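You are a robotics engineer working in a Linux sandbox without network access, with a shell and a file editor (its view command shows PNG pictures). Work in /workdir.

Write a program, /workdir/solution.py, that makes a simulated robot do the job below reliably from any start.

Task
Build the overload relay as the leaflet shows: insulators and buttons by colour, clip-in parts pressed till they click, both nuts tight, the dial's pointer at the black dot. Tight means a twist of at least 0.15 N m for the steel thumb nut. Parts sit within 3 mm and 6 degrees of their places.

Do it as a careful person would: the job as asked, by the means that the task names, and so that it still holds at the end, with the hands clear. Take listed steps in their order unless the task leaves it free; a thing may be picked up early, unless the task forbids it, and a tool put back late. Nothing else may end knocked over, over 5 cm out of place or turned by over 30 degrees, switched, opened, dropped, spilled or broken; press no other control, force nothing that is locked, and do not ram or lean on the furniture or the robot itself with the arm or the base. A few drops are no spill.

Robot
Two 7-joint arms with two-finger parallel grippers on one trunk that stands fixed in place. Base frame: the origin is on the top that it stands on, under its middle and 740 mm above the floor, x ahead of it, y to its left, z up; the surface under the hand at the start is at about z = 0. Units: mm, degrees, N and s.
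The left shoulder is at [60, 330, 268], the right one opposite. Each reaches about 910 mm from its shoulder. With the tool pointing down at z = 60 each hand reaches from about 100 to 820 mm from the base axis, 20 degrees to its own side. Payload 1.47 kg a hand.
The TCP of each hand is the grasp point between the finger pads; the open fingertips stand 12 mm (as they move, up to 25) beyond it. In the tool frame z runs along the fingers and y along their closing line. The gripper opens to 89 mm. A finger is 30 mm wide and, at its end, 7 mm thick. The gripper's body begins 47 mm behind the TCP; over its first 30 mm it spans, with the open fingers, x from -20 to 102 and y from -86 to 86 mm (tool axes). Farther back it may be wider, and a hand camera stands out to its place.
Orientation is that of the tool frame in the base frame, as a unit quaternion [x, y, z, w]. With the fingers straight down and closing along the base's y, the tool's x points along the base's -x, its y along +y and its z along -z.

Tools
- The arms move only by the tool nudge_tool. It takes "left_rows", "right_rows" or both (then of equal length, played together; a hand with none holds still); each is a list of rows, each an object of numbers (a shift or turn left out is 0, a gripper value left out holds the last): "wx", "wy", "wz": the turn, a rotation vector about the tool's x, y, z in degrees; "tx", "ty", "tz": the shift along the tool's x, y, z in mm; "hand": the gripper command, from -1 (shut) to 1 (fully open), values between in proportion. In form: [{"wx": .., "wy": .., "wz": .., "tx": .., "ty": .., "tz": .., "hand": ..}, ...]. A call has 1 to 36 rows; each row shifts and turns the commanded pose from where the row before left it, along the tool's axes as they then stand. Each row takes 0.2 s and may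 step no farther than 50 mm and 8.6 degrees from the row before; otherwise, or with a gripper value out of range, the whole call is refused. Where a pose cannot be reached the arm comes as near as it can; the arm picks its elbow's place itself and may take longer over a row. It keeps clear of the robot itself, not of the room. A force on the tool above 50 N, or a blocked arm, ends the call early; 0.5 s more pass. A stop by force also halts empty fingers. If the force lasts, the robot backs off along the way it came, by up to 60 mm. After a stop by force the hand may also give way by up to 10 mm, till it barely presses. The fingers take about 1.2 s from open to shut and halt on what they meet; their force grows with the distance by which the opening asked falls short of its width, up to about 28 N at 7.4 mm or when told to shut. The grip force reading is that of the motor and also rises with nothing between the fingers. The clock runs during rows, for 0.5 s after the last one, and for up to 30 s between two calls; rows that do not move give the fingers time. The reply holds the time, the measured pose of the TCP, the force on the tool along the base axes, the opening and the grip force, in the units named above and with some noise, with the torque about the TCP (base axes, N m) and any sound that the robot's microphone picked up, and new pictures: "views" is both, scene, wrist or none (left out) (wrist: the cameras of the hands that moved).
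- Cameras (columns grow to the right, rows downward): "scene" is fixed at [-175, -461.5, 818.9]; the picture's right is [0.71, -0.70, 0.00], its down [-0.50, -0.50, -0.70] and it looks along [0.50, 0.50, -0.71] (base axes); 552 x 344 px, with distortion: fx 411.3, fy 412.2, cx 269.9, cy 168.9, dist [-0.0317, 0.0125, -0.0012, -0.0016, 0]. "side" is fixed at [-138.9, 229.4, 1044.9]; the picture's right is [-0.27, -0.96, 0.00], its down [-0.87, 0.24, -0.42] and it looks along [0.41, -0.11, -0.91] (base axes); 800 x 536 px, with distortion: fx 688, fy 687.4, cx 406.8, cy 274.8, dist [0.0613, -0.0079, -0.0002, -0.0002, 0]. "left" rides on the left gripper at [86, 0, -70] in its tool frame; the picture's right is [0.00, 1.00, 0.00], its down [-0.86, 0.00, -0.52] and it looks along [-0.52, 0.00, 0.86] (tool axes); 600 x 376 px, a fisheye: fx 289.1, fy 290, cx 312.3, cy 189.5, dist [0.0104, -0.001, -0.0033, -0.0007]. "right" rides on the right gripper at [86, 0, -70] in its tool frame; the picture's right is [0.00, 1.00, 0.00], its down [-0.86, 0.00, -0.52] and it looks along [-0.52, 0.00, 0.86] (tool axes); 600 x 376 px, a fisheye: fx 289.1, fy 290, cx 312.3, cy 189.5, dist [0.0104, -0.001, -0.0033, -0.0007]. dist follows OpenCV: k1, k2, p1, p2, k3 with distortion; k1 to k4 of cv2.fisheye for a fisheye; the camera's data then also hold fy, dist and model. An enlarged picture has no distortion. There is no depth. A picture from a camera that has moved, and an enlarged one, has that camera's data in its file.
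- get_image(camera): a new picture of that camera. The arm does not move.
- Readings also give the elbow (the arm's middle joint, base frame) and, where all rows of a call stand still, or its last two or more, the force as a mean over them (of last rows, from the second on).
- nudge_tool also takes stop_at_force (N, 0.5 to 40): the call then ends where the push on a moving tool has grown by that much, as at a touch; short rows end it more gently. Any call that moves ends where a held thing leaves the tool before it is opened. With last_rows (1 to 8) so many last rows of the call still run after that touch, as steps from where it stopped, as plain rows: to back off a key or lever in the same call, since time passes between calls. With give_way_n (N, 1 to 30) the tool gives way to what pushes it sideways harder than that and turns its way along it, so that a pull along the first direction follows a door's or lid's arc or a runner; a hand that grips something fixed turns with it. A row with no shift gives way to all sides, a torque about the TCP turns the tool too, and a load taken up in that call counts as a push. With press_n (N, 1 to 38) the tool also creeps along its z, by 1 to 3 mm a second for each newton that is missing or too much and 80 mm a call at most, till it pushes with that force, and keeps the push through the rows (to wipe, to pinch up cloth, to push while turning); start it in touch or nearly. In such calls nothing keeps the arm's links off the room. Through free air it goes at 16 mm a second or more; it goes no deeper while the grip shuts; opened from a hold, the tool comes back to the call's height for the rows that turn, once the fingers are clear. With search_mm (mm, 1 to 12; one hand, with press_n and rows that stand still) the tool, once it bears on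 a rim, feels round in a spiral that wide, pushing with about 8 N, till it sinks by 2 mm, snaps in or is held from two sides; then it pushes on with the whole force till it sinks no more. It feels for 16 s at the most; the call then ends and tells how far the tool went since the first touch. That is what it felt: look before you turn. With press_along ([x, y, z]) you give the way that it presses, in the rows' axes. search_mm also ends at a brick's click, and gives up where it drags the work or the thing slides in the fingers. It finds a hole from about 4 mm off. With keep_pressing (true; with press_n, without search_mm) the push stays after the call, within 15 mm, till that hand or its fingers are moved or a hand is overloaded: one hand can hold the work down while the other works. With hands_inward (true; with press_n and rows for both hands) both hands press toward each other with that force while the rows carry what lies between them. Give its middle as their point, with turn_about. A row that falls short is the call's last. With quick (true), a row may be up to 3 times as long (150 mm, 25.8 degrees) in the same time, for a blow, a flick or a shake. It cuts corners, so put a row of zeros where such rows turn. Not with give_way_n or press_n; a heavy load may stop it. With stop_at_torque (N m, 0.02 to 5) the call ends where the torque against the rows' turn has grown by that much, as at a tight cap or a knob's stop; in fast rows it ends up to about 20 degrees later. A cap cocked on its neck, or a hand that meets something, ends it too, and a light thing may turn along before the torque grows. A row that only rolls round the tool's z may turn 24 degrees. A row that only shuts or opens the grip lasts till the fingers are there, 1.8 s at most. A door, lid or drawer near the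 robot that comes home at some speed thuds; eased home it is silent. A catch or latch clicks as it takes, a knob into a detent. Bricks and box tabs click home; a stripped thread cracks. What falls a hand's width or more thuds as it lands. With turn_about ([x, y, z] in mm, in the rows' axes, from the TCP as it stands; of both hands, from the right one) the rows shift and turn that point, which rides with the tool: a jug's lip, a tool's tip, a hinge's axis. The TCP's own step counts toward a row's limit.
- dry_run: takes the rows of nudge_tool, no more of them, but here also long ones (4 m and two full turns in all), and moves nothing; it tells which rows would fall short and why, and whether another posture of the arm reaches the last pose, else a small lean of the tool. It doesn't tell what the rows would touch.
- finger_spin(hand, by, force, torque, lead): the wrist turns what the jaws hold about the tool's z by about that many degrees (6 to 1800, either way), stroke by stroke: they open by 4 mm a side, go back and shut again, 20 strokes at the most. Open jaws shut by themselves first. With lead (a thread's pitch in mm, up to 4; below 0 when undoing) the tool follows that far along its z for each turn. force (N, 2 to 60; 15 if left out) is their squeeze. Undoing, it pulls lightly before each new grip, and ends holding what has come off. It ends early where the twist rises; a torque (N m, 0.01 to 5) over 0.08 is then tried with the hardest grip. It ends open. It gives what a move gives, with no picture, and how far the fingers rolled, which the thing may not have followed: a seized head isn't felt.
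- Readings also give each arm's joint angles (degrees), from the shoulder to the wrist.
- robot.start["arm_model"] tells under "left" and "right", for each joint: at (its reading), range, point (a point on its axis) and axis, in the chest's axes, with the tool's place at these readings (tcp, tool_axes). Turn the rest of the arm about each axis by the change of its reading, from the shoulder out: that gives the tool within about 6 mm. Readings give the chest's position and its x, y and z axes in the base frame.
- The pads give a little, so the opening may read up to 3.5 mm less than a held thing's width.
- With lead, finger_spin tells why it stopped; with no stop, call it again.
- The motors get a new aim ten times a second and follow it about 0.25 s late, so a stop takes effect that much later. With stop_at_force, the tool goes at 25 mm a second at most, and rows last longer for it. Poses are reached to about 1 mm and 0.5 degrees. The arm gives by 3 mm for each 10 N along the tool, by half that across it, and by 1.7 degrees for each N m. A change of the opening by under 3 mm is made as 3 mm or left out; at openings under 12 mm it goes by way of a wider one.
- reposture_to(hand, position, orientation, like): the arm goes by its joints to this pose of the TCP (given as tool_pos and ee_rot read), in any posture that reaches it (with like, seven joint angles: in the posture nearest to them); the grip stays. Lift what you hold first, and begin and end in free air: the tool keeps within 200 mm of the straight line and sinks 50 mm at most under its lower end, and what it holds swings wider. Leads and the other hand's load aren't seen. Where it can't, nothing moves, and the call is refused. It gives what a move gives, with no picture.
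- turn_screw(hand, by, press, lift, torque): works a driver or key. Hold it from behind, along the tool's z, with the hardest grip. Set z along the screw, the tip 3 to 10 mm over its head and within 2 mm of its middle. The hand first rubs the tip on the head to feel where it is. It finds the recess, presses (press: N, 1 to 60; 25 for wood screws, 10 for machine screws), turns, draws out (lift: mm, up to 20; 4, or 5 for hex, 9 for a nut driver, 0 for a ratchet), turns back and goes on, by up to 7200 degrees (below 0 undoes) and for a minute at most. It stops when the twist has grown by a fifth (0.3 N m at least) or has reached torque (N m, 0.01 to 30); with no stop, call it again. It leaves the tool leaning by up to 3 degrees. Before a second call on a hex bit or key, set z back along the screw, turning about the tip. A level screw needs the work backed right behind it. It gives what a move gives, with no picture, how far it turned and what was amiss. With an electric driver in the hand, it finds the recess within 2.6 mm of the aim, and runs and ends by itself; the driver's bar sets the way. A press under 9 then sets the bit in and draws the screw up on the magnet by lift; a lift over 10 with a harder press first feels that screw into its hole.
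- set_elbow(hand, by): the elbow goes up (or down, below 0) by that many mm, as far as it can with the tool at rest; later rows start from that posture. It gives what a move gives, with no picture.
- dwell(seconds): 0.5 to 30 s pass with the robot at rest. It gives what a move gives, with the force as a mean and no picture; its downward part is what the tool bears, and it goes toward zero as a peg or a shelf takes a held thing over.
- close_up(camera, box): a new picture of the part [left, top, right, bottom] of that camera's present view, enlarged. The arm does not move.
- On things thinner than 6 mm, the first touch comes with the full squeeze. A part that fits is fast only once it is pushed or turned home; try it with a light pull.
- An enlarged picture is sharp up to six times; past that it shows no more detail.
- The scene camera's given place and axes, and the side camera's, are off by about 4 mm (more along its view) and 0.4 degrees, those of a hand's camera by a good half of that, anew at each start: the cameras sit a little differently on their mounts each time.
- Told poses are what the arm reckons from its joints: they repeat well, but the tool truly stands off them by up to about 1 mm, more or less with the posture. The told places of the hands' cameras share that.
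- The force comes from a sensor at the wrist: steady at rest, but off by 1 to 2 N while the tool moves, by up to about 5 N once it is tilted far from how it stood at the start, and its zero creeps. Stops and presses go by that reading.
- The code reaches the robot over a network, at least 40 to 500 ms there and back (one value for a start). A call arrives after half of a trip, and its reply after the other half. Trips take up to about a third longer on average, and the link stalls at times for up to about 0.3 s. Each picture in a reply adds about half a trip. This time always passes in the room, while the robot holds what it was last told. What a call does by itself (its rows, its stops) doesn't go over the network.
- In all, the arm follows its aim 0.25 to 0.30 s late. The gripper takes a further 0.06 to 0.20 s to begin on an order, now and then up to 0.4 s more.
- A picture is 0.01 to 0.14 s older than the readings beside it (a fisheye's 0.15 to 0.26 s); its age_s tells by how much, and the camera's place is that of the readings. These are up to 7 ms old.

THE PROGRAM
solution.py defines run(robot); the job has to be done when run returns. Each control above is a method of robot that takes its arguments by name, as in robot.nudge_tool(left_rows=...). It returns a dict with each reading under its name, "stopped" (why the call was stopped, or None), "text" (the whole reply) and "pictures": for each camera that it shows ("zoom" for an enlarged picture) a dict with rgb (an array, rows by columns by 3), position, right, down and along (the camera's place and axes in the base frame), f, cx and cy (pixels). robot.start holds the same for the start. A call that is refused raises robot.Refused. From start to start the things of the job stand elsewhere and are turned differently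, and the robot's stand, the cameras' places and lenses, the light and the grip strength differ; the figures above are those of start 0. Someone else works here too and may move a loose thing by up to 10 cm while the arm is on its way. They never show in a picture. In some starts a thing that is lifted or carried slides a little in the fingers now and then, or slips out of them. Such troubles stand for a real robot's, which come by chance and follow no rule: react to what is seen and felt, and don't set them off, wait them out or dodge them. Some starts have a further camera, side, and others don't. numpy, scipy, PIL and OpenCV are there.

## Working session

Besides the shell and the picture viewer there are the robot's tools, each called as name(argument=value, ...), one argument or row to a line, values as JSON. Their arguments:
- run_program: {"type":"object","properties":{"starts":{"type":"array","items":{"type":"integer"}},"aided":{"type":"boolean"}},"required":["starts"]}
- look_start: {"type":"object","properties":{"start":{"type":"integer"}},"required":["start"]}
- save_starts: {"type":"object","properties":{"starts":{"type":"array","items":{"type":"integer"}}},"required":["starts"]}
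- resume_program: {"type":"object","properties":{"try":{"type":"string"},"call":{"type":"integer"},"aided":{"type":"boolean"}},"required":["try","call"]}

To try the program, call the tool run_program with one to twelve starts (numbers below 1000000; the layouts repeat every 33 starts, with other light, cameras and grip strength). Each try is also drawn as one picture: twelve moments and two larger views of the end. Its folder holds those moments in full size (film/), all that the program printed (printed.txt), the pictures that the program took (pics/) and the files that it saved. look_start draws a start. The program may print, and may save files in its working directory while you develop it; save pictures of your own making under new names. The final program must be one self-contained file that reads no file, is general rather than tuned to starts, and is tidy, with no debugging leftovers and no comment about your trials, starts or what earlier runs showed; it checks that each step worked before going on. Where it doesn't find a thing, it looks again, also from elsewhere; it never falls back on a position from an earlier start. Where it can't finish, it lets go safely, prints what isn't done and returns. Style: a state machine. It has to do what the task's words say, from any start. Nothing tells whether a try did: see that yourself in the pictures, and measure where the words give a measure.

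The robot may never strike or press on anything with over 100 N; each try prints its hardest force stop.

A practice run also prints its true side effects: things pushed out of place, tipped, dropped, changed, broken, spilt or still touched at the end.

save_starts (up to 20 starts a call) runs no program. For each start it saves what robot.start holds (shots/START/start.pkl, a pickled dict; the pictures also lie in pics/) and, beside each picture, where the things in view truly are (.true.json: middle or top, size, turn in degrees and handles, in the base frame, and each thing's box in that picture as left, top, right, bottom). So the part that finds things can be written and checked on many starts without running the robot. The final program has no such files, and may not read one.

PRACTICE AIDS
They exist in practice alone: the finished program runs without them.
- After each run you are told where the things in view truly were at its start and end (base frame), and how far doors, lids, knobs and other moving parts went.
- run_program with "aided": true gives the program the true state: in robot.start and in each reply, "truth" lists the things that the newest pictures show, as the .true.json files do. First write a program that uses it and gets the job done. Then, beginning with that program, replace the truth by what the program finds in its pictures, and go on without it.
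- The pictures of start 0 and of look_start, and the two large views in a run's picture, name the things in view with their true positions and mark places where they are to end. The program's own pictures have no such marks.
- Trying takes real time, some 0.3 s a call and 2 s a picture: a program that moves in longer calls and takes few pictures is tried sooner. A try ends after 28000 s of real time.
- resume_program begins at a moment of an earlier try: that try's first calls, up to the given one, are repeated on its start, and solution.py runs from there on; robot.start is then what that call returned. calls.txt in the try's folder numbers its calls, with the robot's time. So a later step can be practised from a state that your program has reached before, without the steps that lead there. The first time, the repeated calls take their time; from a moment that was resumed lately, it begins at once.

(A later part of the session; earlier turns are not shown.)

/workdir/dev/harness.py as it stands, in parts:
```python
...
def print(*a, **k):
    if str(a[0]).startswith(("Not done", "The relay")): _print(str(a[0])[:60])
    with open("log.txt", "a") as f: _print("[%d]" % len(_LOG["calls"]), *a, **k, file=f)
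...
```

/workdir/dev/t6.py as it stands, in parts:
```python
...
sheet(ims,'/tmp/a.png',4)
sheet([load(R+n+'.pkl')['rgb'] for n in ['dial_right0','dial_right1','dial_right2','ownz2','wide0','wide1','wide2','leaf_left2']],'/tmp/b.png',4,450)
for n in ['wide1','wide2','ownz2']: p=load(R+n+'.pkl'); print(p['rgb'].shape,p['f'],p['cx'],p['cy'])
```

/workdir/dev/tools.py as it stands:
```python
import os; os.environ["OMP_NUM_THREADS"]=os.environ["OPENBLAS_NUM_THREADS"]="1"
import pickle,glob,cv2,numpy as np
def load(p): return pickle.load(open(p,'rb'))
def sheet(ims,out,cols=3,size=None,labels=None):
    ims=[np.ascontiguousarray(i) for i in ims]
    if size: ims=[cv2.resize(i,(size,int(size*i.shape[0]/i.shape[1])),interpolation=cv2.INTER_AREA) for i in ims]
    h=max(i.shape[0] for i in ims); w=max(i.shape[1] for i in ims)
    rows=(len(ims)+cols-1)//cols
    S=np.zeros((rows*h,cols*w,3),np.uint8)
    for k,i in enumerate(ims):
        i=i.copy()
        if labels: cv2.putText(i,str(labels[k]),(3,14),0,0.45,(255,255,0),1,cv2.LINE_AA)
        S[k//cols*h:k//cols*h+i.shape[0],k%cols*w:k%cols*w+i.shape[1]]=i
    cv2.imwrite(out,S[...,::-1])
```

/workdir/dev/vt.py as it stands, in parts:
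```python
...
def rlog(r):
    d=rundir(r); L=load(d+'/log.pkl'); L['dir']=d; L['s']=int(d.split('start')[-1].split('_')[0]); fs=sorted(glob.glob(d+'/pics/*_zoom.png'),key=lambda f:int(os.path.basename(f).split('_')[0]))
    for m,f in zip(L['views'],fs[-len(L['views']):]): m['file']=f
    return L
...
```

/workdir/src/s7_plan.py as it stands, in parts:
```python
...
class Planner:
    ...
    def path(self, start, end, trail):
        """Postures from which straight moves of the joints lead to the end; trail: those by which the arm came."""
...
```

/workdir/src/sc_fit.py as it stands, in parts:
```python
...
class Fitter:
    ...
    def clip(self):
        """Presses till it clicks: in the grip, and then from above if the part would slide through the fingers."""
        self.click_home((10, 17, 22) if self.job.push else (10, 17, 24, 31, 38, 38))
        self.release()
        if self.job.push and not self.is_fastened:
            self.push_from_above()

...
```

View /tmp/a.png

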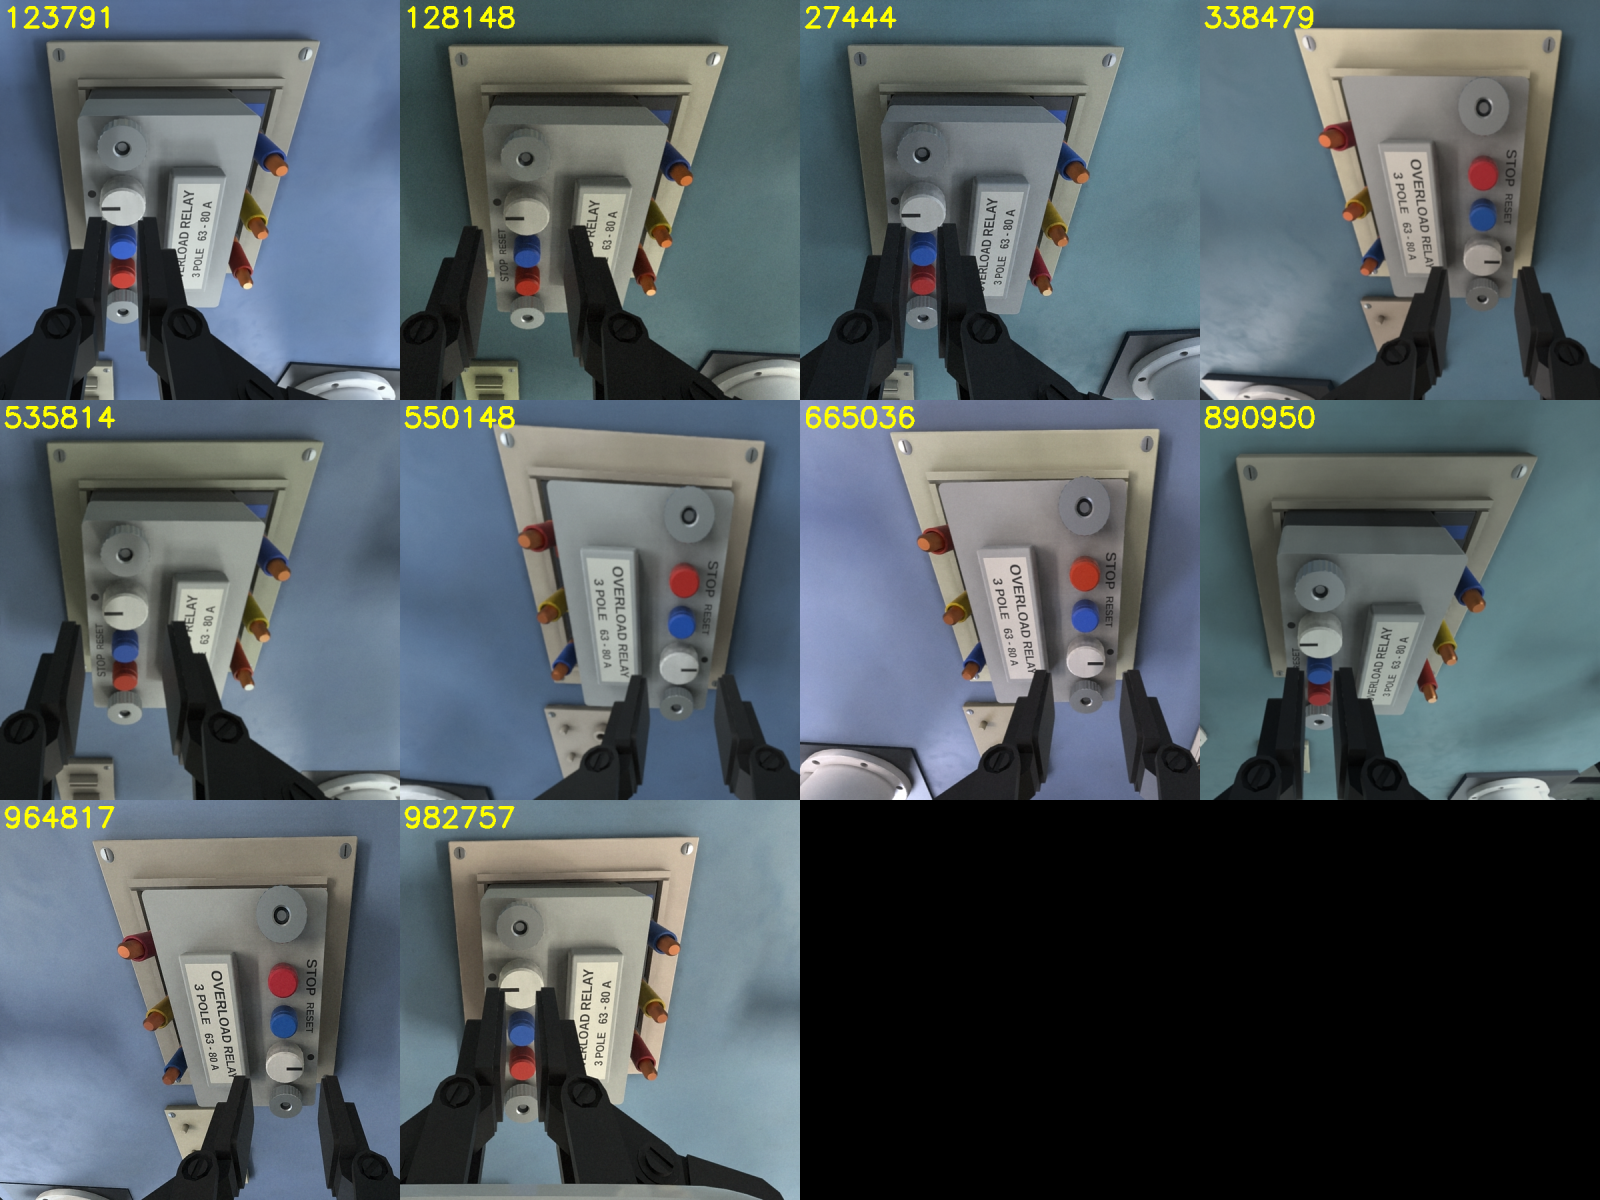

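View /workdir/runs/053_start535814/film.png

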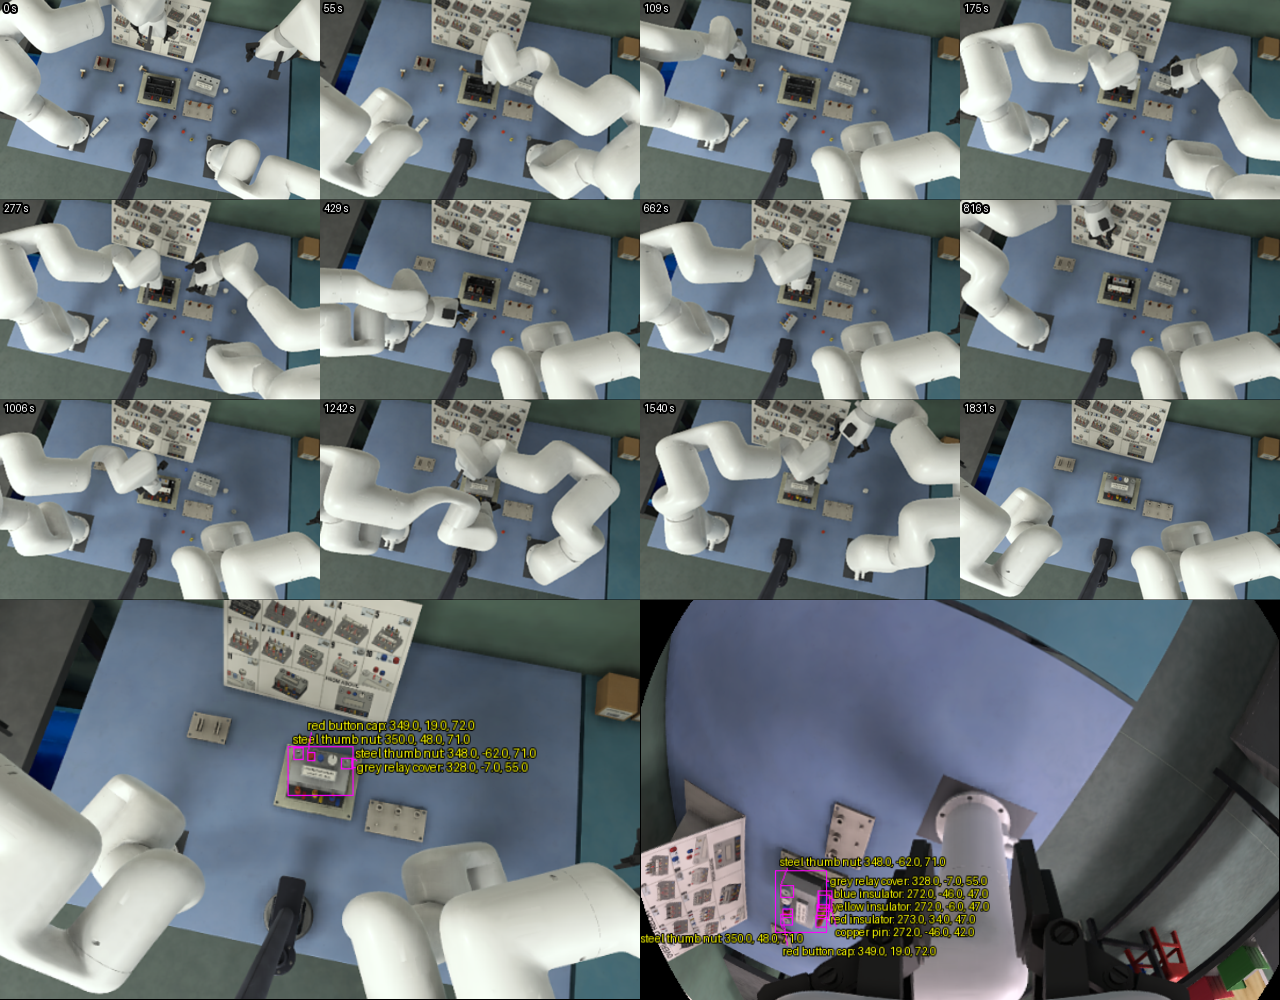

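```bash
cd /workdir && cat dev/slips.py | head -40; head -5 runs/053_start890950/calls.txt | cut -c1-300; grep -il "stop" runs/053_*/calls.txt | head -3; grep -h -i -o "stopped[^}]*" runs/053_*/calls.txt | cut -c1-120 | sed 's/[0-9.]\+/N/g' | sort | uniq -c | sort -rn | head; ls runs/053_start535814/pics | sort -n | tail -12; cat $(ls runs/053_start535814/pics/*_zoom.json | sort -t/ -k4 -n | tail -1); grep -n -i "dial\|DOT" solution.py | head -50
```

```text
from vt import *
import glob,sys
for r in sys.argv[1:]:
  for d in sorted(glob.glob('/workdir/runs/%s_*'%r)):
    L=load(d+'/log.pkl'); log=open(d+'/log.txt').read().split('\n')
    for i,(n,k,R,_) in enumerate(L['calls']):
        if 'left the tool' in (R.get('stopped') or ''):
            h='left' if '(left' in R['stopped'] else 'right'
            pk=[l for l in log if '] pick ' in l and int(l[1:l.index(']')])<=i][-1]
            print(d[-8:],i+1,n[:5],' '.join(pk.split()[2:5]),R[h+'_tool_pos'],R[h+'_force'],R[h+'_finger_gap'],R.get('heard'),L['calls'][i+1][2].get('heard'))
1 1.8 s nudge_tool
2 2.9 s dwell
3 3.0 s close_up
4 3.4 s close_up
5 7.5 s reposture_to
1240_zoom.json
1240_zoom.png
1241_zoom.json
1241_zoom.png
1251_zoom.json
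1251_zoom.png
1252_zoom.json
1252_zoom.png
1253_zoom.json
1253_zoom.png
1254_zoom.json
1254_zoom.png
{"position": [472.6, 181.1, 261.3], "right": [0.8653, -0.5013, -0.0029], "down": [-0.2769, -0.4825, 0.8311], "along": [-0.418, -0.7182, -0.5562], "f": 2238.2, "cx": 278.8, "cy": 436.8, "age_s": 0.217}29:def dots(a, b):
193:        facing = -np.stack([dots(self.first, sight), dots(self.second, sight)])
196:        across[dots(across, middle) < 0] *= -1
200:        keep &= np.abs(dots(self.tangent, sight)) < 0.95
307:DIAL = Shape([cylinder(23.1, 0, 9, "white", edges="bs"), cylinder(22.6, 9, 11, "white", edges="t"),
484:    Kind("dial", DIAL, "white", [ROUND], ON_RIM_OR_TOP, ONE_WAY,
507:        + [Job("dial", STEMS[2], STUD_ROW, 66, 8, "clip", (0, 12))])
619:        return dots(self.view.project(apply(pose, self.points), camera) - self.found, self.normals)
857:            gram = slope @ slope.transpose(0, 2, 1) + (1e-4 + 0.02 * dots(error, error))[:, None, None] * np.eye(6)
960:            near = dots(offset, offset) < (shape.reach + radii + 50) ** 2
976:    square = dots(a, a)[..., None] + dots(b, b)[..., None, :] - 2 * a @ np.swapaxes(b, -1, -2)
987:    along = np.clip(rays @ offsets.T / dots(rays, rays)[:, None], 0, 1)
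988:    square = dots(offsets, offsets) - 2 * along * (rays @ offsets.T) + along ** 2 * dots(rays, rays)[:, None]
1040:        roll = np.arctan2(dots(tools[:, :3, 1], goals[which, :3, 0]), dots(tools[:, :3, 0], goals[which, :3, 0]))
1418:    return edges, np.arctan2(2 * dots(across, down), dots(across, across) - dots(down, down))
```

```bash
cd /workdir && sed -n 300,312p solution.py; sed -n 478,510p solution.py; grep -n "STEMS =\|STUD_ROW\b.*=\|^COVER" -A3 solution.py | head -40; grep -n "stopped on its way" -B12 -A4 solution.py | head -90; cat dev/vt.py | head -40
```

```text
             cylinder(21, 12.01, 12.01, "bright", edges=""), cylinder(6.6, 12.04, 12.04, "hole", edges=""),
             cylinder(21, 2.89, 2.89, "bright", edges=""), cylinder(6.6, 0, 0, "hole", edges="b")], 1.0)
INSULATORS = {colour: Shape([cylinder(12.6, 0, 24, colour, rounding=0.4), cylinder(8.4, 23.1, 23.1),
                             cylinder(8.5, 24.01, 24.01, "hole", edges="")], 1.0) for colour in PHASES}
STEM_HOLE = [cylinder(6, 0.9, 0.9, edges="b"), cylinder(6, 0, 0, "hole", edges="")]
BUTTONS = {colour: Shape([cylinder(14.8, 0, 8, colour, edges="bs"), cylinder(14.3, 8, 11.7, colour, edges="ts"),
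                          cylinder(12.5, 11.7, 13, colour, edges="t")] + STEM_HOLE, 1.0) for colour in STEM_COLOURS[:2]}
DIAL = Shape([cylinder(23.1, 0, 9, "white", edges="bs"), cylinder(22.6, 9, 11, "white", edges="t"),
              cylinder(20.6, 11, 12, "white", edges="t"), box(2, 9.2, 12.2, 12.2, "black", (0, 5.6))] + STEM_HOLE, 1.0)


def fingertip(gap):
    """How far the fingertips stand beyond the TCP at an opening."""
         + [hold for side in SIDES for hold in leaning(Use.PASS, Z, Y, 3, (0, 40.5 * side, 16), 1)
            + leaning(Use.PASS, -side * Y, Z, 29, (0, 33 * side, 14.5), 1)]),
    Kind("thumb nut", NUT, "grey", [ONE_WAY], ON_RIM_OR_TOP, ROUND,
         leaning(Use.FIT, -Z, X, 21.3, (0, 0, 3)) + squat_holds(21.3, 12)),
    *[Kind(f"{colour} button", shape, colour, [ONE_WAY], ON_RIM_OR_TOP, ROUND,
           leaning(Use.FIT, -Z, X, 14.8, (0, 0, 2.5)) + squat_holds(14.8, 13)) for colour, shape in BUTTONS.items()],
    Kind("dial", DIAL, "white", [ROUND], ON_RIM_OR_TOP, ONE_WAY,
         leaning(Use.FIT, -Z, Y, 22.9, (0, 0, 2.5)) + squat_holds(22.9, 12), likenesses=ROUND)]}


class Job:
    """A part to be fitted: its seat in the bench frame, and how far over it the part meets its guides.

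    push: the fingers' opening and the height on the part at which they can press it from above.
    """

    def __init__(self, name, u, v, z, entry, fastening, push=None):
        self.kind, self.seat = KINDS[name], shift(u, v, z)
        self.entry, self.fastening, self.push = entry, fastening, push


JOBS = ([Job("barrier", u, HEATER_ROW, FLOOR, 21, "lay") for u in (-20, 20)]
        + [Job("heater", u, HEATER_ROW, FLOOR, 7, "clip") for u in POLES]
        + [Job("trip bar", 0, HEATER_ROW, 50, 9, "lay"), Job("contact block", 0, STUD_ROW, FLOOR, 9, "clip", (14, 36))]
        + [Job("copper pin", u, PIN_ROW, FLOOR, 12, "clip") for u in POLES]
        + [Job(f"{colour} insulator", u, PIN_ROW, 35, 34, "lay") for u, colour in zip(POLES, PHASES)]
        + [Job("cover", 0, 12, 36, 14, "lay")]
        + [Job("thumb nut", u, STUD_ROW, 65, 10, "screw") for u in STUDS]
        + [Job(f"{colour} button", u, STUD_ROW, 65, 9, "clip", (0, 13)) for colour, u in zip(BUTTONS, STEMS)]
        + [Job("dial", STEMS[2], STUD_ROW, 66, 8, "clip", (0, 12))])


# ---------------------------------------------------------------------------------------
243:STEMS = (-26.0, -3.0, 24.0)
244-STEM_COLOURS = ("red", "blue", "brass")
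245-STUDS = (-55.0, 55.0)
246:PIN_ROW, HEATER_ROW, STUD_ROW = -43.0, -6.5, 34.0
247-FLOOR = 15.0
248-TABLE_LOW, TABLE_HIGH = np.array([-615, -385]), np.array([615, 425])
249-
--
293:COVER = Shape([box(132, 84, 26, 29, "grey", edges="t"), box(78, 26, 29, 39, "grey", (3, -15), 1.0, "ts"),
294-               box(71.3, 20, 39.2, 39.2, "white", (3, -15)), cylinder(4.4, 29.1, 29.1, "black", (24, 37.5))]
295-              + [box(132, 3, 0, 28, "grey", (0, 40.5 * side), edges="b") for side in SIDES]
296-              + [box(3, 84, 0, 28, "grey", (64.5 * side, 0), edges="b") for side in SIDES]
1216-
1217-    def move(self, hand, goal, pace, **options):
1218-        """Moves the tool in a straight line; tells whether it met something."""
1219-        for _ in range(2):
1220-            if self.play(hand, self.rows_to(hand, goal, pace), **options):
1221-                return True
1222-            if max(apart(self.tool(hand), goal)) < 3:
1223-                return False
1224-        raise Trouble(f"the {hand} hand fell short")
1225-
1226-    def glide(self, hand, goal, pace=20.0):
1227-        if self.move(hand, goal, pace):
1228:            raise Trouble(f"the {hand} hand was stopped on its way")
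1229-
1230-    def back_off(self, hand, goal, pace):
1231-        """Draws the tool away. A press leaves the arm's aim off the tool; a first step that gives way mends that."""
1232-        here = self.tool(hand)
--
1329-        """Tries one stretch, if the tool neither strays on it nor has the wrist flip in one go."""
1330-        tools = self.arms[hand].tools(np.linspace(start, end, 13))
1331-        places = tools[:, :3, 3]
1332-        bow = np.linalg.norm(places - np.linspace(places[0], places[-1], 13), axis=1).max()
1333-        if bow > 110 or places[:, 2].min() < min(places[0, 2], places[-1, 2]) - 25 or abs(end[4] - start[4]) > 60:
1334-            return False
1335-        try:
1336-            self.call("reposture_to", hand=hand, position=places[-1].tolist(), like=end.tolist(),
1337-                      orientation=Rotation.from_matrix(tools[-1, :3, :3]).as_quat().tolist())
1338-        except OutOfReach:
1339-            return False
1340-        if self.reading["stopped"]:
1341:            raise Trouble(f"the {hand} arm was stopped on its way")
1342-        return True
1343-
1344-    def snap(self, hand, target=None, width=None):
1345-        """An enlarged picture of a hand's camera: about that many mm round a point, or all that it sees."""
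from tools import *
import glob
for f in sorted(glob.glob('/workdir/src/s*.py')): exec(compile(open(f).read(),f,'exec'))
def toolpose(st,h):
    T=shift(*st[h+'_tool_pos']); T[:3,:3]=Rotation.from_quat(st[h+'_ee_rot']).as_matrix(); return T
def lview(path,h,mount=None):
    p=load(path); return View(p,toolpose(p['state'],h),p['state'][h+'_finger_gap'],mount)
def draw(v,items,gamma=0.7,k=1,blockers=()):
    im=(255*(v.rgb/255.)**gamma).astype(np.uint8)
    im=cv2.resize(im,None,fx=k,fy=k,interpolation=cv2.INTER_CUBIC)
    for sh,pose in items:
        _,_,px,n=v.visible_edges(sh,pose,blockers)
        for p in (px+0.5)*k-0.5: cv2.circle(im,(int(p[0]*16),int(p[1]*16)),14,(0,255,0),-1,cv2.LINE_AA,4)
    return im
def dims(shape,ms,poses):
    """per-solid corrections from matches"""
    for k,s in enumerate(shape.solids):
        A=[];B=[];W=[]
        for m,pose in zip(ms,poses):
            sel=shape.owner[m.numbers]==k
            if not sel.any(): continue
            P=m.points[sel]; r=m.misfit(pose)[sel]
            g=np.stack([(dots(m.view.project(apply(pose,P+0.01*e))-m.found[sel],m.normals[sel])-r)/0.01 for e in np.eye(3)],1)
            u=(P-s.centre)/np.maximum(s.half,1e-9)
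            if s.is_mark: u[:,2]=1
            sx,sy=g[:,0]*u[:,0]/2,g[:,1]*u[:,1]/2
            if s.is_round: sx,sy=sx+sy,0*sy
            A.append(np.stack([g[:,0],g[:,1],sx,sy,g[:,2]*(1-u[:,2])/2,g[:,2]*(1+u[:,2])/2],1));B.append(r);W.append(m.trust[sel])
        if not A: continue
        A=np.concatenate(A);B=np.concatenate(B);W=np.concatenate(W); x=np.zeros(6)
        for c in [4,3,2,1.5,1,1,.7,.7,.7]:
            w=W/(1+((B+A@x)/c)**2)**2
            x=-np.linalg.solve((A.T*w)@A+np.eye(6)*0.3,(A.T*w)@B)
        sz=2*s.half[:2]+x[2:4]
        print(k,'cyl' if s.is_round else 'box',s.colour,'size',sz[:1 if s.is_round else 2].round(2),'z',(s.centre[2]+np.array([-1,1])*s.half[2]+x[4:]).round(2),'at',(s.centre[:2]+x[:2]).round(2),'n',len(B),'good %.2f'%np.mean((np.abs(B+A@x)<0.8)*W))
np.set_printoptions(suppress=True,linewidth=160)
import os,json
def rundir(r):
    return r if os.path.isdir(str(r)) else glob.glob('/workdir/runs/%03d_*'%int(r))[0]
def rlog(r):
```

```bash
cd /workdir/dev && cat > pointer.py <<'EOF'
from vt import *
# true cover middle, yaw, and start height of a barrier
T={550148:(321,35,-83,21),123791:(333,39,-84,22),128148:(339,60,-86,21),890950:(327,-107,-95,18),982757:(339,-24,-84,25),
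   665036:(311,-44,-84,22),27444:(317,74,-94,20),535814:(328,-7,-91,25),964817:(313,41,-84,24),338479:(314,39,-86,16)}
def rect(im,c,o,ex,ey,half,k):
    g=(np.arange(2*half*k)+.5)/k-half
    P=o+g[None,:,None]*ex-g[:,None,None]*ey-np.array(c['position'])
    z=P@c['along']
    return cv2.remap(im,(c['cx']+c['f']*(P@c['right'])/z).astype('f4'),(c['cy']+c['f']*(P@c['down'])/z).astype('f4'),cv2.INTER_CUBIC)
ims=[]
for s,(x,y,yaw,zb) in T.items():
    d='/workdir/runs/053_start%d'%s
    fs=sorted(glob.glob(d+'/pics/*_zoom.png'),key=lambda f:int(os.path.basename(f).split('_')[0]))
    f=fs[-4]; im=cv2.imread(f)[...,::-1].copy(); c=json.load(open(f[:-3]+'json'))
    a=np.radians(yaw); ex=np.array([np.cos(a),np.sin(a),0]); ey=np.array([-np.sin(a),np.cos(a),0])
    o=np.array([x,y,zb-25.])+24*ex+22*ey
    top=rect(im,c,o+[0,0,78.1],ex,ey,20,10); low=rect(im,c,o+[0,0,65.1],ex,ey,20,10)
    g=top.mean(2); win=g[115:215,160:240]; th=(np.median(win)+win.min())/2
    rows=[(r,(np.clip(th-win[r],0,None)@np.arange(80))/np.clip(th-win[r],0,None).sum()) for r in range(100) if 8<(win[r]<th).sum()<35]
    rows=np.array(rows)[4:-4]; p=np.polyfit(rows[:,0],rows[:,1],1)
    w=low.mean(2)[5:85,160:240]; m=np.clip((np.median(w)+w.min())/2-w,0,None); dotx=m.sum(0)@np.arange(80)/m.sum()
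    print(s,'pointer vs cover axis %.1f deg'%np.degrees(np.arctan(-p[0])),'line passes the dot by %.1f mm'%((np.polyval(p,45-115)-dotx)/10),len(rows))
    out=top.copy(); out[:80]=low[:80]; cv2.putText(out,str(s),(5,390),0,1,(255,255,0),2); ims.append(out)
d='/workdir/runs/053_start535814'
ims.append(cv2.resize(cv2.imread(d+'/film/07_816s.png')[...,::-1][120:320,290:490].copy(),(400,400),interpolation=cv2.INTER_CUBIC))
sheet(ims,'/tmp/a.png',4,400)
EOF
python pointer.py; python -c "
import cv2;print(cv2.imread('/workdir/runs/053_start535814/film/07_816s.png').shape)"
```

```text
550148 pointer vs cover axis -80.6 deg line passes the dot by -40.7 mm 1
123791 pointer vs cover axis -0.2 deg line passes the dot by -0.6 mm 66
128148 pointer vs cover axis -0.8 deg line passes the dot by -0.6 mm 36
890950 pointer vs cover axis -1.6 deg line passes the dot by -2.2 mm 80
982757 pointer vs cover axis -0.6 deg line passes the dot by -0.8 mm 60
665036 pointer vs cover axis 0.8 deg line passes the dot by -0.4 mm 57
27444 pointer vs cover axis -1.0 deg line passes the dot by 0.3 mm 37
535814 pointer vs cover axis -1.6 deg line passes the dot by -0.7 mm 67
964817 pointer vs cover axis 1.0 deg line passes the dot by -0.1 mm 85
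338479 pointer vs cover axis 0.8 deg line passes the dot by 0.7 mm 63
(400, 640, 3)/workdir/dev/pointer.py:20: RankWarning: Polyfit may be poorly conditioned
  rows=np.array(rows)[4:-4]; p=np.polyfit(rows[:,0],rows[:,1],1)
```

View /tmp/a.png

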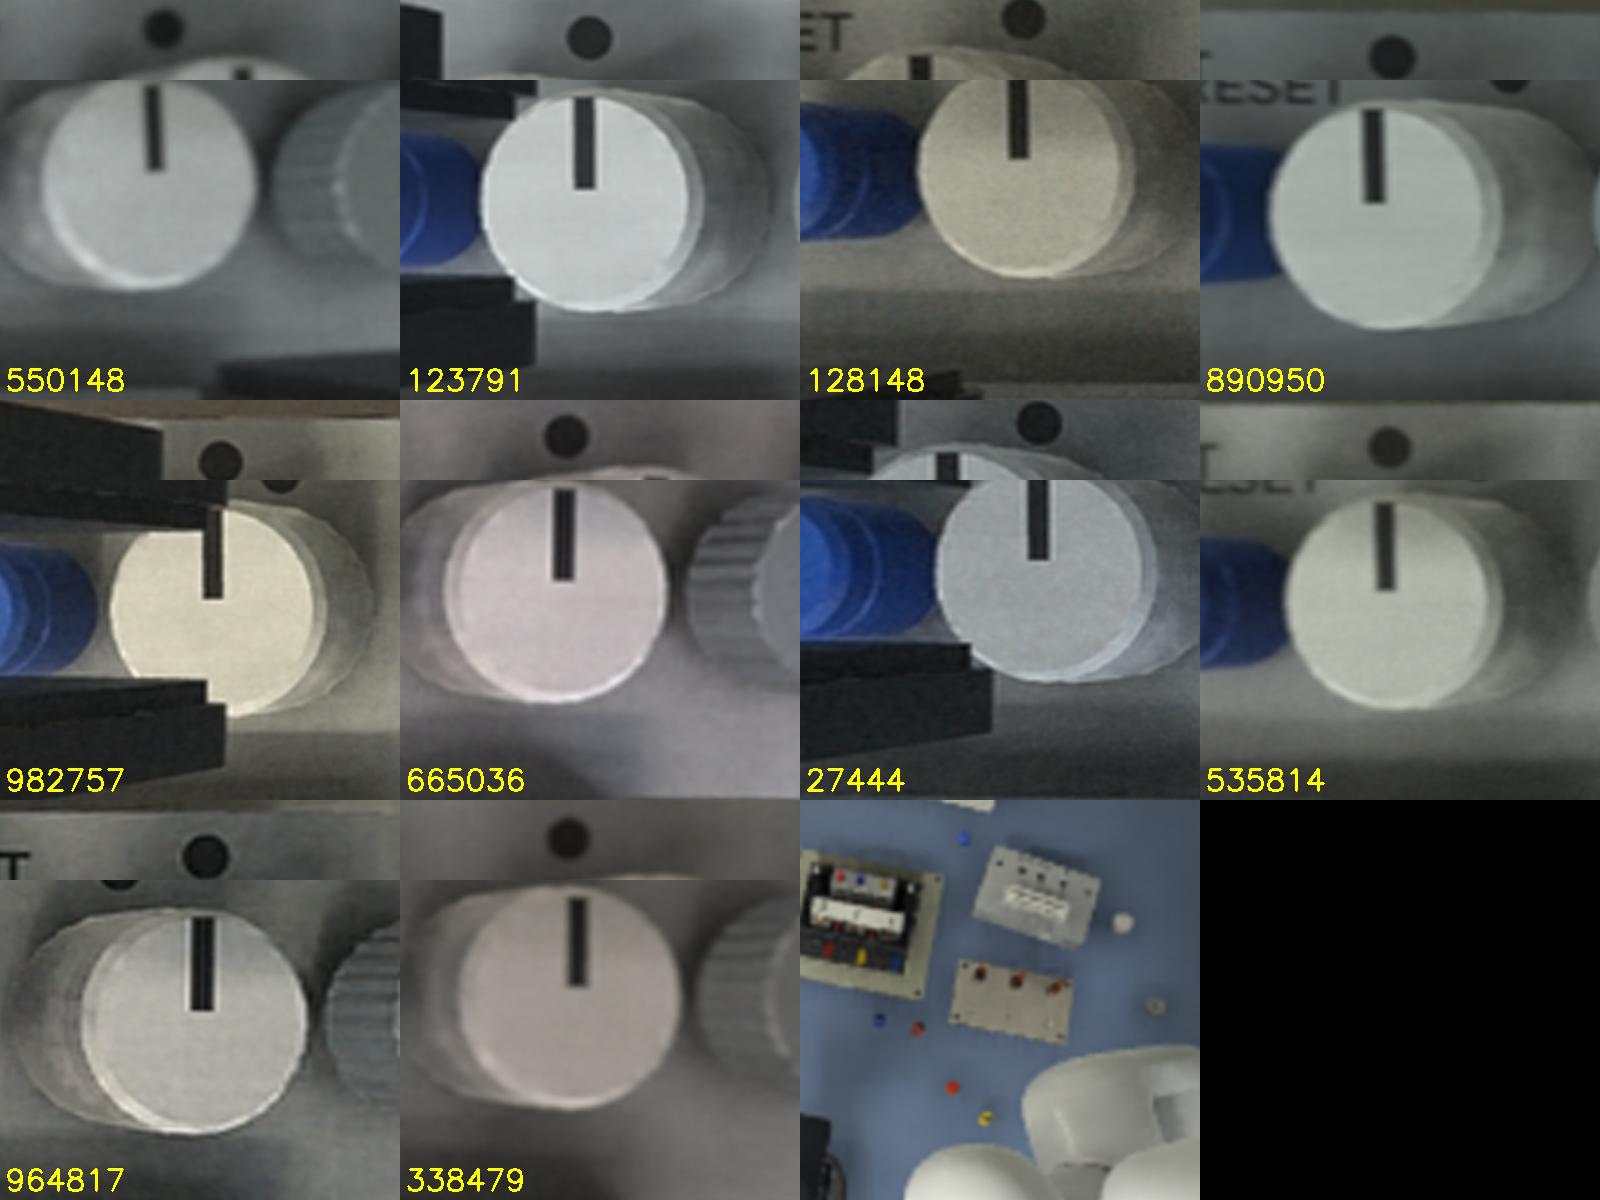

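```bash
cd /workdir/dev && sed 's/o=np.array(\[x,y,zb-25.\])+24\*ex+22\*ey/o=np.array([x,y,zb-25.])+(24-4.5*(s==550148))*ex+(22+2*(s==550148))*ey/' pointer.py > pointer2.py && python pointer2.py | head -1; cat ../runs/053_start982757/printed.txt; awk '{$1="";$2="";$3="";print}' ../runs/053_*/calls.txt | sort | uniq -c | sort -rn | head; cd ..; sed -n '/^class Builder/,$p' solution.py | head -150; grep -n "^class \|^def run" solution.py | tail -6
```

```text
550148 pointer vs cover axis -2.5 deg line passes the dot by -1.5 mm 67
PICK: the right hand was stopped on its way
AIM: the left arm was stopped on its way
AIM: the right arm was stopped on its way
The relay is built.
   4455    nudge_tool
   3128    close_up
   2483    reposture_to
   1685    dwell
class Builder:
    """Each state is a method that does its step and gives the next state; any trouble leads to RECOVER."""

    def __init__(self, robot):
        self.rig = Rig(robot)
        self.world, self.scout, self.carrier = self.rig.world, Scout(self.rig), Carrier(self.rig)
        self.jobs = list(JOBS)
        self.thing = self.plan = self.fitter = self.last_place = None
        self.is_oriented, self.setbacks, self.tries_in_hand = False, 0, 0

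    def run(self, state=State.LOOK_ROUND):
        while state is not State.DONE:
            if self.setbacks > MOST_SETBACKS:
                state = State.FINISH
            try:
                state = getattr(self, state.name.lower())()
            except Trouble as trouble:
                print(f"{state.name}: {trouble}")
                self.setbacks += 1
                state = State.RECOVER

    def candidates(self):
        return sorted(self.world.loose(self.jobs[0].kind), key=lambda thing: -thing.merit)

    def look_round(self):
        self.scout.rise()
        self.scout.find_bench()
        hand = self.scout.find_leaflet()
        self.scout.calibrate(hand)
        self.scout.calibrate(other_hand(hand))
        self.scout.expect_stocked_parts()
        self.is_oriented, self.last_place = True, self.world.bench[:3, 3]
        self.scout.survey(lambda: not self.world.missing())
        return State.CHOOSE

    def choose(self):
        """Chooses a part for the next job or, if no hand can take one, a part that lies in the way."""
        if not self.jobs:
            return State.FINISH
        if not self.candidates():
            return State.SEARCH
        self.thing = self.candidates()[0]
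        self.last_place = self.thing.centre
        for thing in self.candidates() + self.world.neighbours(self.thing):
            with contextlib.suppress(OutOfReach):
                self.thing, self.plan, self.last_place = thing, self.carrier.plan_pick(thing), thing.centre
                return State.PICK
        self.setbacks += 3
        raise Trouble(f"no hand can take the {self.thing.name}")

    def search(self):
        kinds = {wanted.kind for wanted in (self.jobs[0], self.thing) if wanted}
        self.scout.recover_lost(kinds, self.last_place, self.candidates)
        if not self.candidates():
            self.setbacks += 5
            raise Trouble(f"no {self.jobs[0].kind.name} is to be seen")
        return State.CHOOSE

    def pick(self):
        self.tries_in_hand = 0
        self.carrier.pick(self.thing, *self.plan)
        return State.REGRIP

    def regrip(self):
        """Changes the hold on the part, by way of the other hand or the table, till it serves to fit it."""
        self.fitter = None
        if self.thing.kind is self.jobs[0].kind and self.tries_in_hand < MOST_TRIES_IN_HAND:
            with contextlib.suppress(OutOfReach):
                if self.carrier.hold.use is Use.PASS:
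                    self.carrier.pass_over()
                if self.carrier.hold.use is Use.FIT:
                    self.fitter = Fitter(self.rig, self.carrier, self.jobs[0])
                    return State.AIM
        return State.SET_DOWN

    def set_down(self):
        self.carrier.set_down()
        self.setbacks, self.last_place = self.setbacks + 1, self.world.things[-1].centre
        return State.SEARCH

    def aim(self):
        self.fitter.bring()
        return State.INSERT

    def insert(self):
        self.fitter.insert()
        return State.FASTEN

    def fasten(self):
        self.fitter.fasten()
        return State.CHECK

    def check(self):
        """A part that is home ends its job; one in its guides is fastened again; any other is fetched anew."""
        fitter, job = self.fitter, self.jobs[0]
        offset = fitter.inspect()
        if offset is not None:
            distance, angle = apart(offset, np.eye(4))
            if fitter.is_fastened and distance < 2.5 and angle < 5:
                self.world.things.append(Thing(job.kind, self.world.bench @ fitter.place, is_fitted=True))
                self.jobs.pop(0)
                self.fitter, self.setbacks = None, 0
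                return State.CHOOSE
            if np.hypot(*offset[:2, 3]) < 2.5 and angle_between(offset[:3, 2], Z) < 5:
                self.setbacks += 3
                fitter.retake(offset)
                return State.FASTEN
            self.world.things.append(Thing(job.kind, fitter.seat @ offset))
        self.fitter, self.last_place = None, fitter.seat[:3, 3]
        raise Trouble(f"the {job.kind.name} does not sit in its place")

    def recover(self):
        """Finds out whether the part is still held, and gets the hands into free air."""
        carrier, fitter = self.carrier, self.fitter
        self.rig.pause(1.5)
        if not self.is_oriented:
            return State.LOOK_ROUND
        self.leave_engaged_part()
        if carrier.hand and not carrier.is_holding():
            self.last_place = carrier.held[:3, 3]
            carrier.let_go(0)
        for hand in sorted(HANDS, key=lambda hand: hand == carrier.hand):
            self.rig.withdraw(hand)
        if carrier.is_holding():
            self.tries_in_hand += 1
            return State.REGRIP
        if fitter and fitter.is_over_seat():
            fitter.come_back()
            return State.CHECK
        self.fitter = None
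        if self.thing in self.world.things:
            self.world.things.remove(self.thing)
        return State.SEARCH

    def leave_engaged_part(self):
        if self.fitter and self.fitter.is_engaged and self.carrier.hand:
            self.fitter.release()

    def finish(self):
        """Puts down what is held, clears the hands and tells what is not done."""
        with contextlib.suppress(Trouble):
            self.leave_engaged_part()
            if self.carrier.is_holding():
                self.carrier.set_down()
        for hand in HANDS:
            with contextlib.suppress(Trouble):
                self.rig.travel(hand, self.rig.rests[hand])
        print("Not done: " + ", ".join(job.kind.name for job in self.jobs) if self.jobs else "The relay is built.")
        return State.DONE

1673:class Scout:
1868:class Carrier:
2076:class Fitter:
2333:class State(enum.Enum):
2337:class Builder:
2488:def run(robot):
```

```bash
cd /workdir; for r in 042 046; do echo "run $r: messages $(cat runs/${r}_*/printed.txt | grep -c 'stopped on its way')"; (cd dev; python slips.py $r 2>&1 | cut -c1-110); done; echo; for r in 053 "049 052 053"; do echo "== $r"; for x in $r; do cat runs/${x}_*/printed.txt; done | sed 's/^[A-Z_]*: //; s/left\|right/X/; s/X arm was/X hand was/' | sort | uniq -c | sort -rn; echo "tries with stops: $(for x in $r; do grep -l 'stopped on its way' runs/${x}_*/printed.txt; done | wc -l)"; done; cmp solution.py runs/053_start27444/solution.py && echo "solution.py = tested file"; grep -n "open(\|#D\|imwrite\|truth\|pickle" solution.py
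cd dev; python - <<'EOF'
from vt import *
ims=[]
for d in sorted(glob.glob('/workdir/runs/052_*')):
    im=cv2.imread(d+'/film.png')[400:600,1020:1220,::-1].copy(); im=cv2.resize(im,(400,400),interpolation=cv2.INTER_CUBIC)
    cv2.putText(im,d.split('start')[-1],(5,390),0,1,(255,255,0),2); ims.append(im)
sheet(ims,'/tmp/b.png',4,400)
EOF
```

```text
run 042: messages 0
start142 838 repos cover right FIT [345.7, 126.2, 156.4] [-0.5, 2.1, -0.3] 0.0 None None
start144 434 repos contact block right [208.2, 6.8, 277.4] [0.9, 0.6, -0.9] 33.1 thud None
start149 886 nudge thumb nut left [270.8, -361.6, 99.0] [0.5, -0.5, 0.1] 0.0 None None
run 046: messages 0
start153 986 repos red button left [402.8, -62.9, 132.1] [0.8, 0.6, 0.9] 0.0 thud None
start157 616 repos copper pin left [276.2, -116.4, 151.3] [0.6, 0.3, -0.5] 0.0 thud, thud None
start159 422 nudge contact block right [218.4, 300.1, 85.6] [-0.9, -0.1, -0.8] 46.4 None None
start159 758 repos cover left FIT [408.7, -95.0, 159.3] [-0.3, -0.5, 1.9] 0.0 None None
start183 774 nudge thumb nut right [283.7, -399.7, 93.7] [0.0, -1.7, -0.5] 0.0 None None

== 053
     10 the X hand was stopped on its way
     10 The relay is built.
      4 the heater is not where it was
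      1 the cover does not sit in its place
      1 the X hand met something on its way
tries with stops: 6
== 049 052 053
     33 The relay is built.
     17 the X hand was stopped on its way
      5 the heater is not where it was
      3 the X arm did not get where it was sent
      2 the yellow insulator is not where it was
      2 the fingers did not close on the copper pin
      2 the X hand met something on its way
      1 the fingers did not close on the cover
      1 the cover slipped from the fingers
      1 the cover does not sit in its place
      1 the cover does not go in
      1 the contact block is not where it was
      1 the X hand fell short
tries with stops: 10
solution.py = tested file
1283:                    self.swing_open(*move)
1287:    def swing_open(self, hand, posture, opening):
2016:        self.rig.swing_open(taker, taking, hold.width + 12)
2315:        self.rig.swing_open(self.hand, self.hover, self.carrier.hold.width + 2 * self.room)
```

View /tmp/b.png

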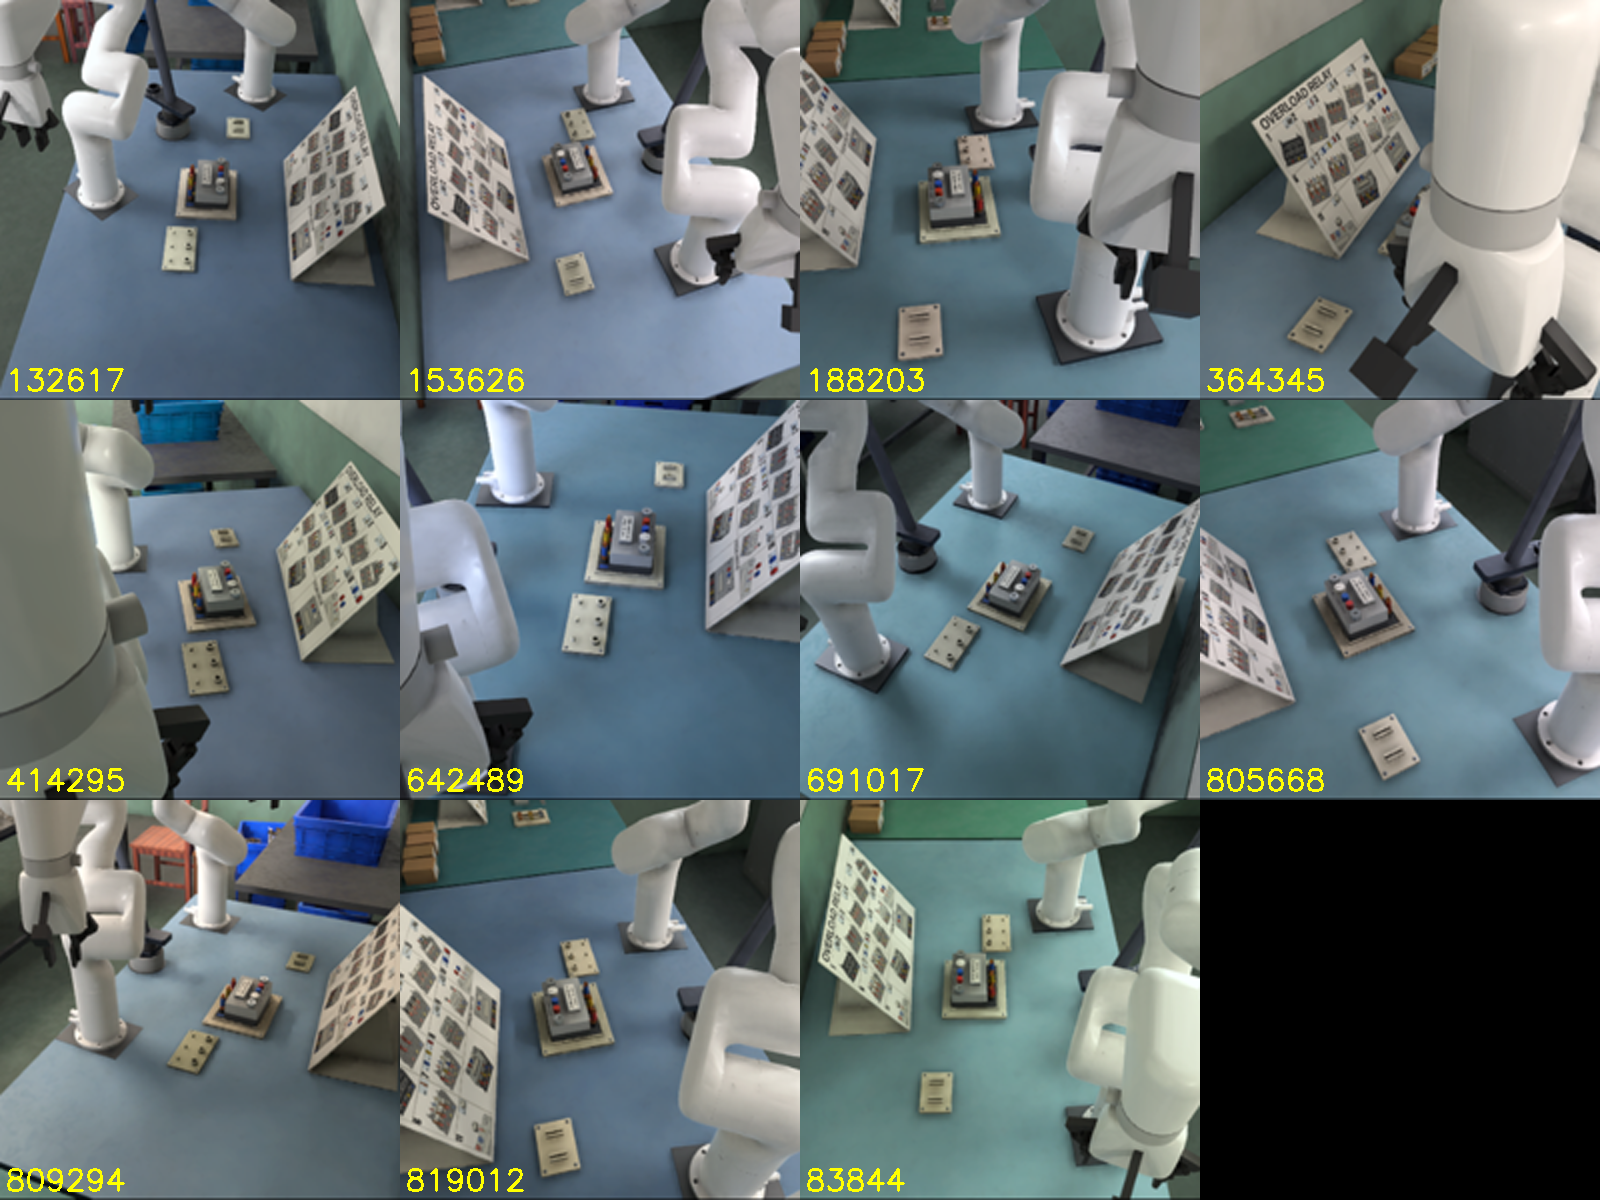

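```bash
cd /workdir; grep -H "stopped on its way" runs/042_*/log.txt runs/046_*/log.txt | cut -c1-150; cmp solution.py backup/final_049.py && echo final intact
```

```text
runs/042_start142/log.txt:[838] AIM: the right arm was stopped on its way
runs/042_start144/log.txt:[434] SET_DOWN: the right arm was stopped on its way
runs/042_start149/log.txt:[886] PICK: the left hand was stopped on its way
runs/046_start153/log.txt:[986] AIM: the left arm was stopped on its way
runs/046_start157/log.txt:[616] AIM: the left arm was stopped on its way
runs/046_start159/log.txt:[422] PICK: the right hand was stopped on its way
runs/046_start159/log.txt:[758] AIM: the left arm was stopped on its way
runs/046_start183/log.txt:[774] PICK: the right hand was stopped on its way
final intact
```

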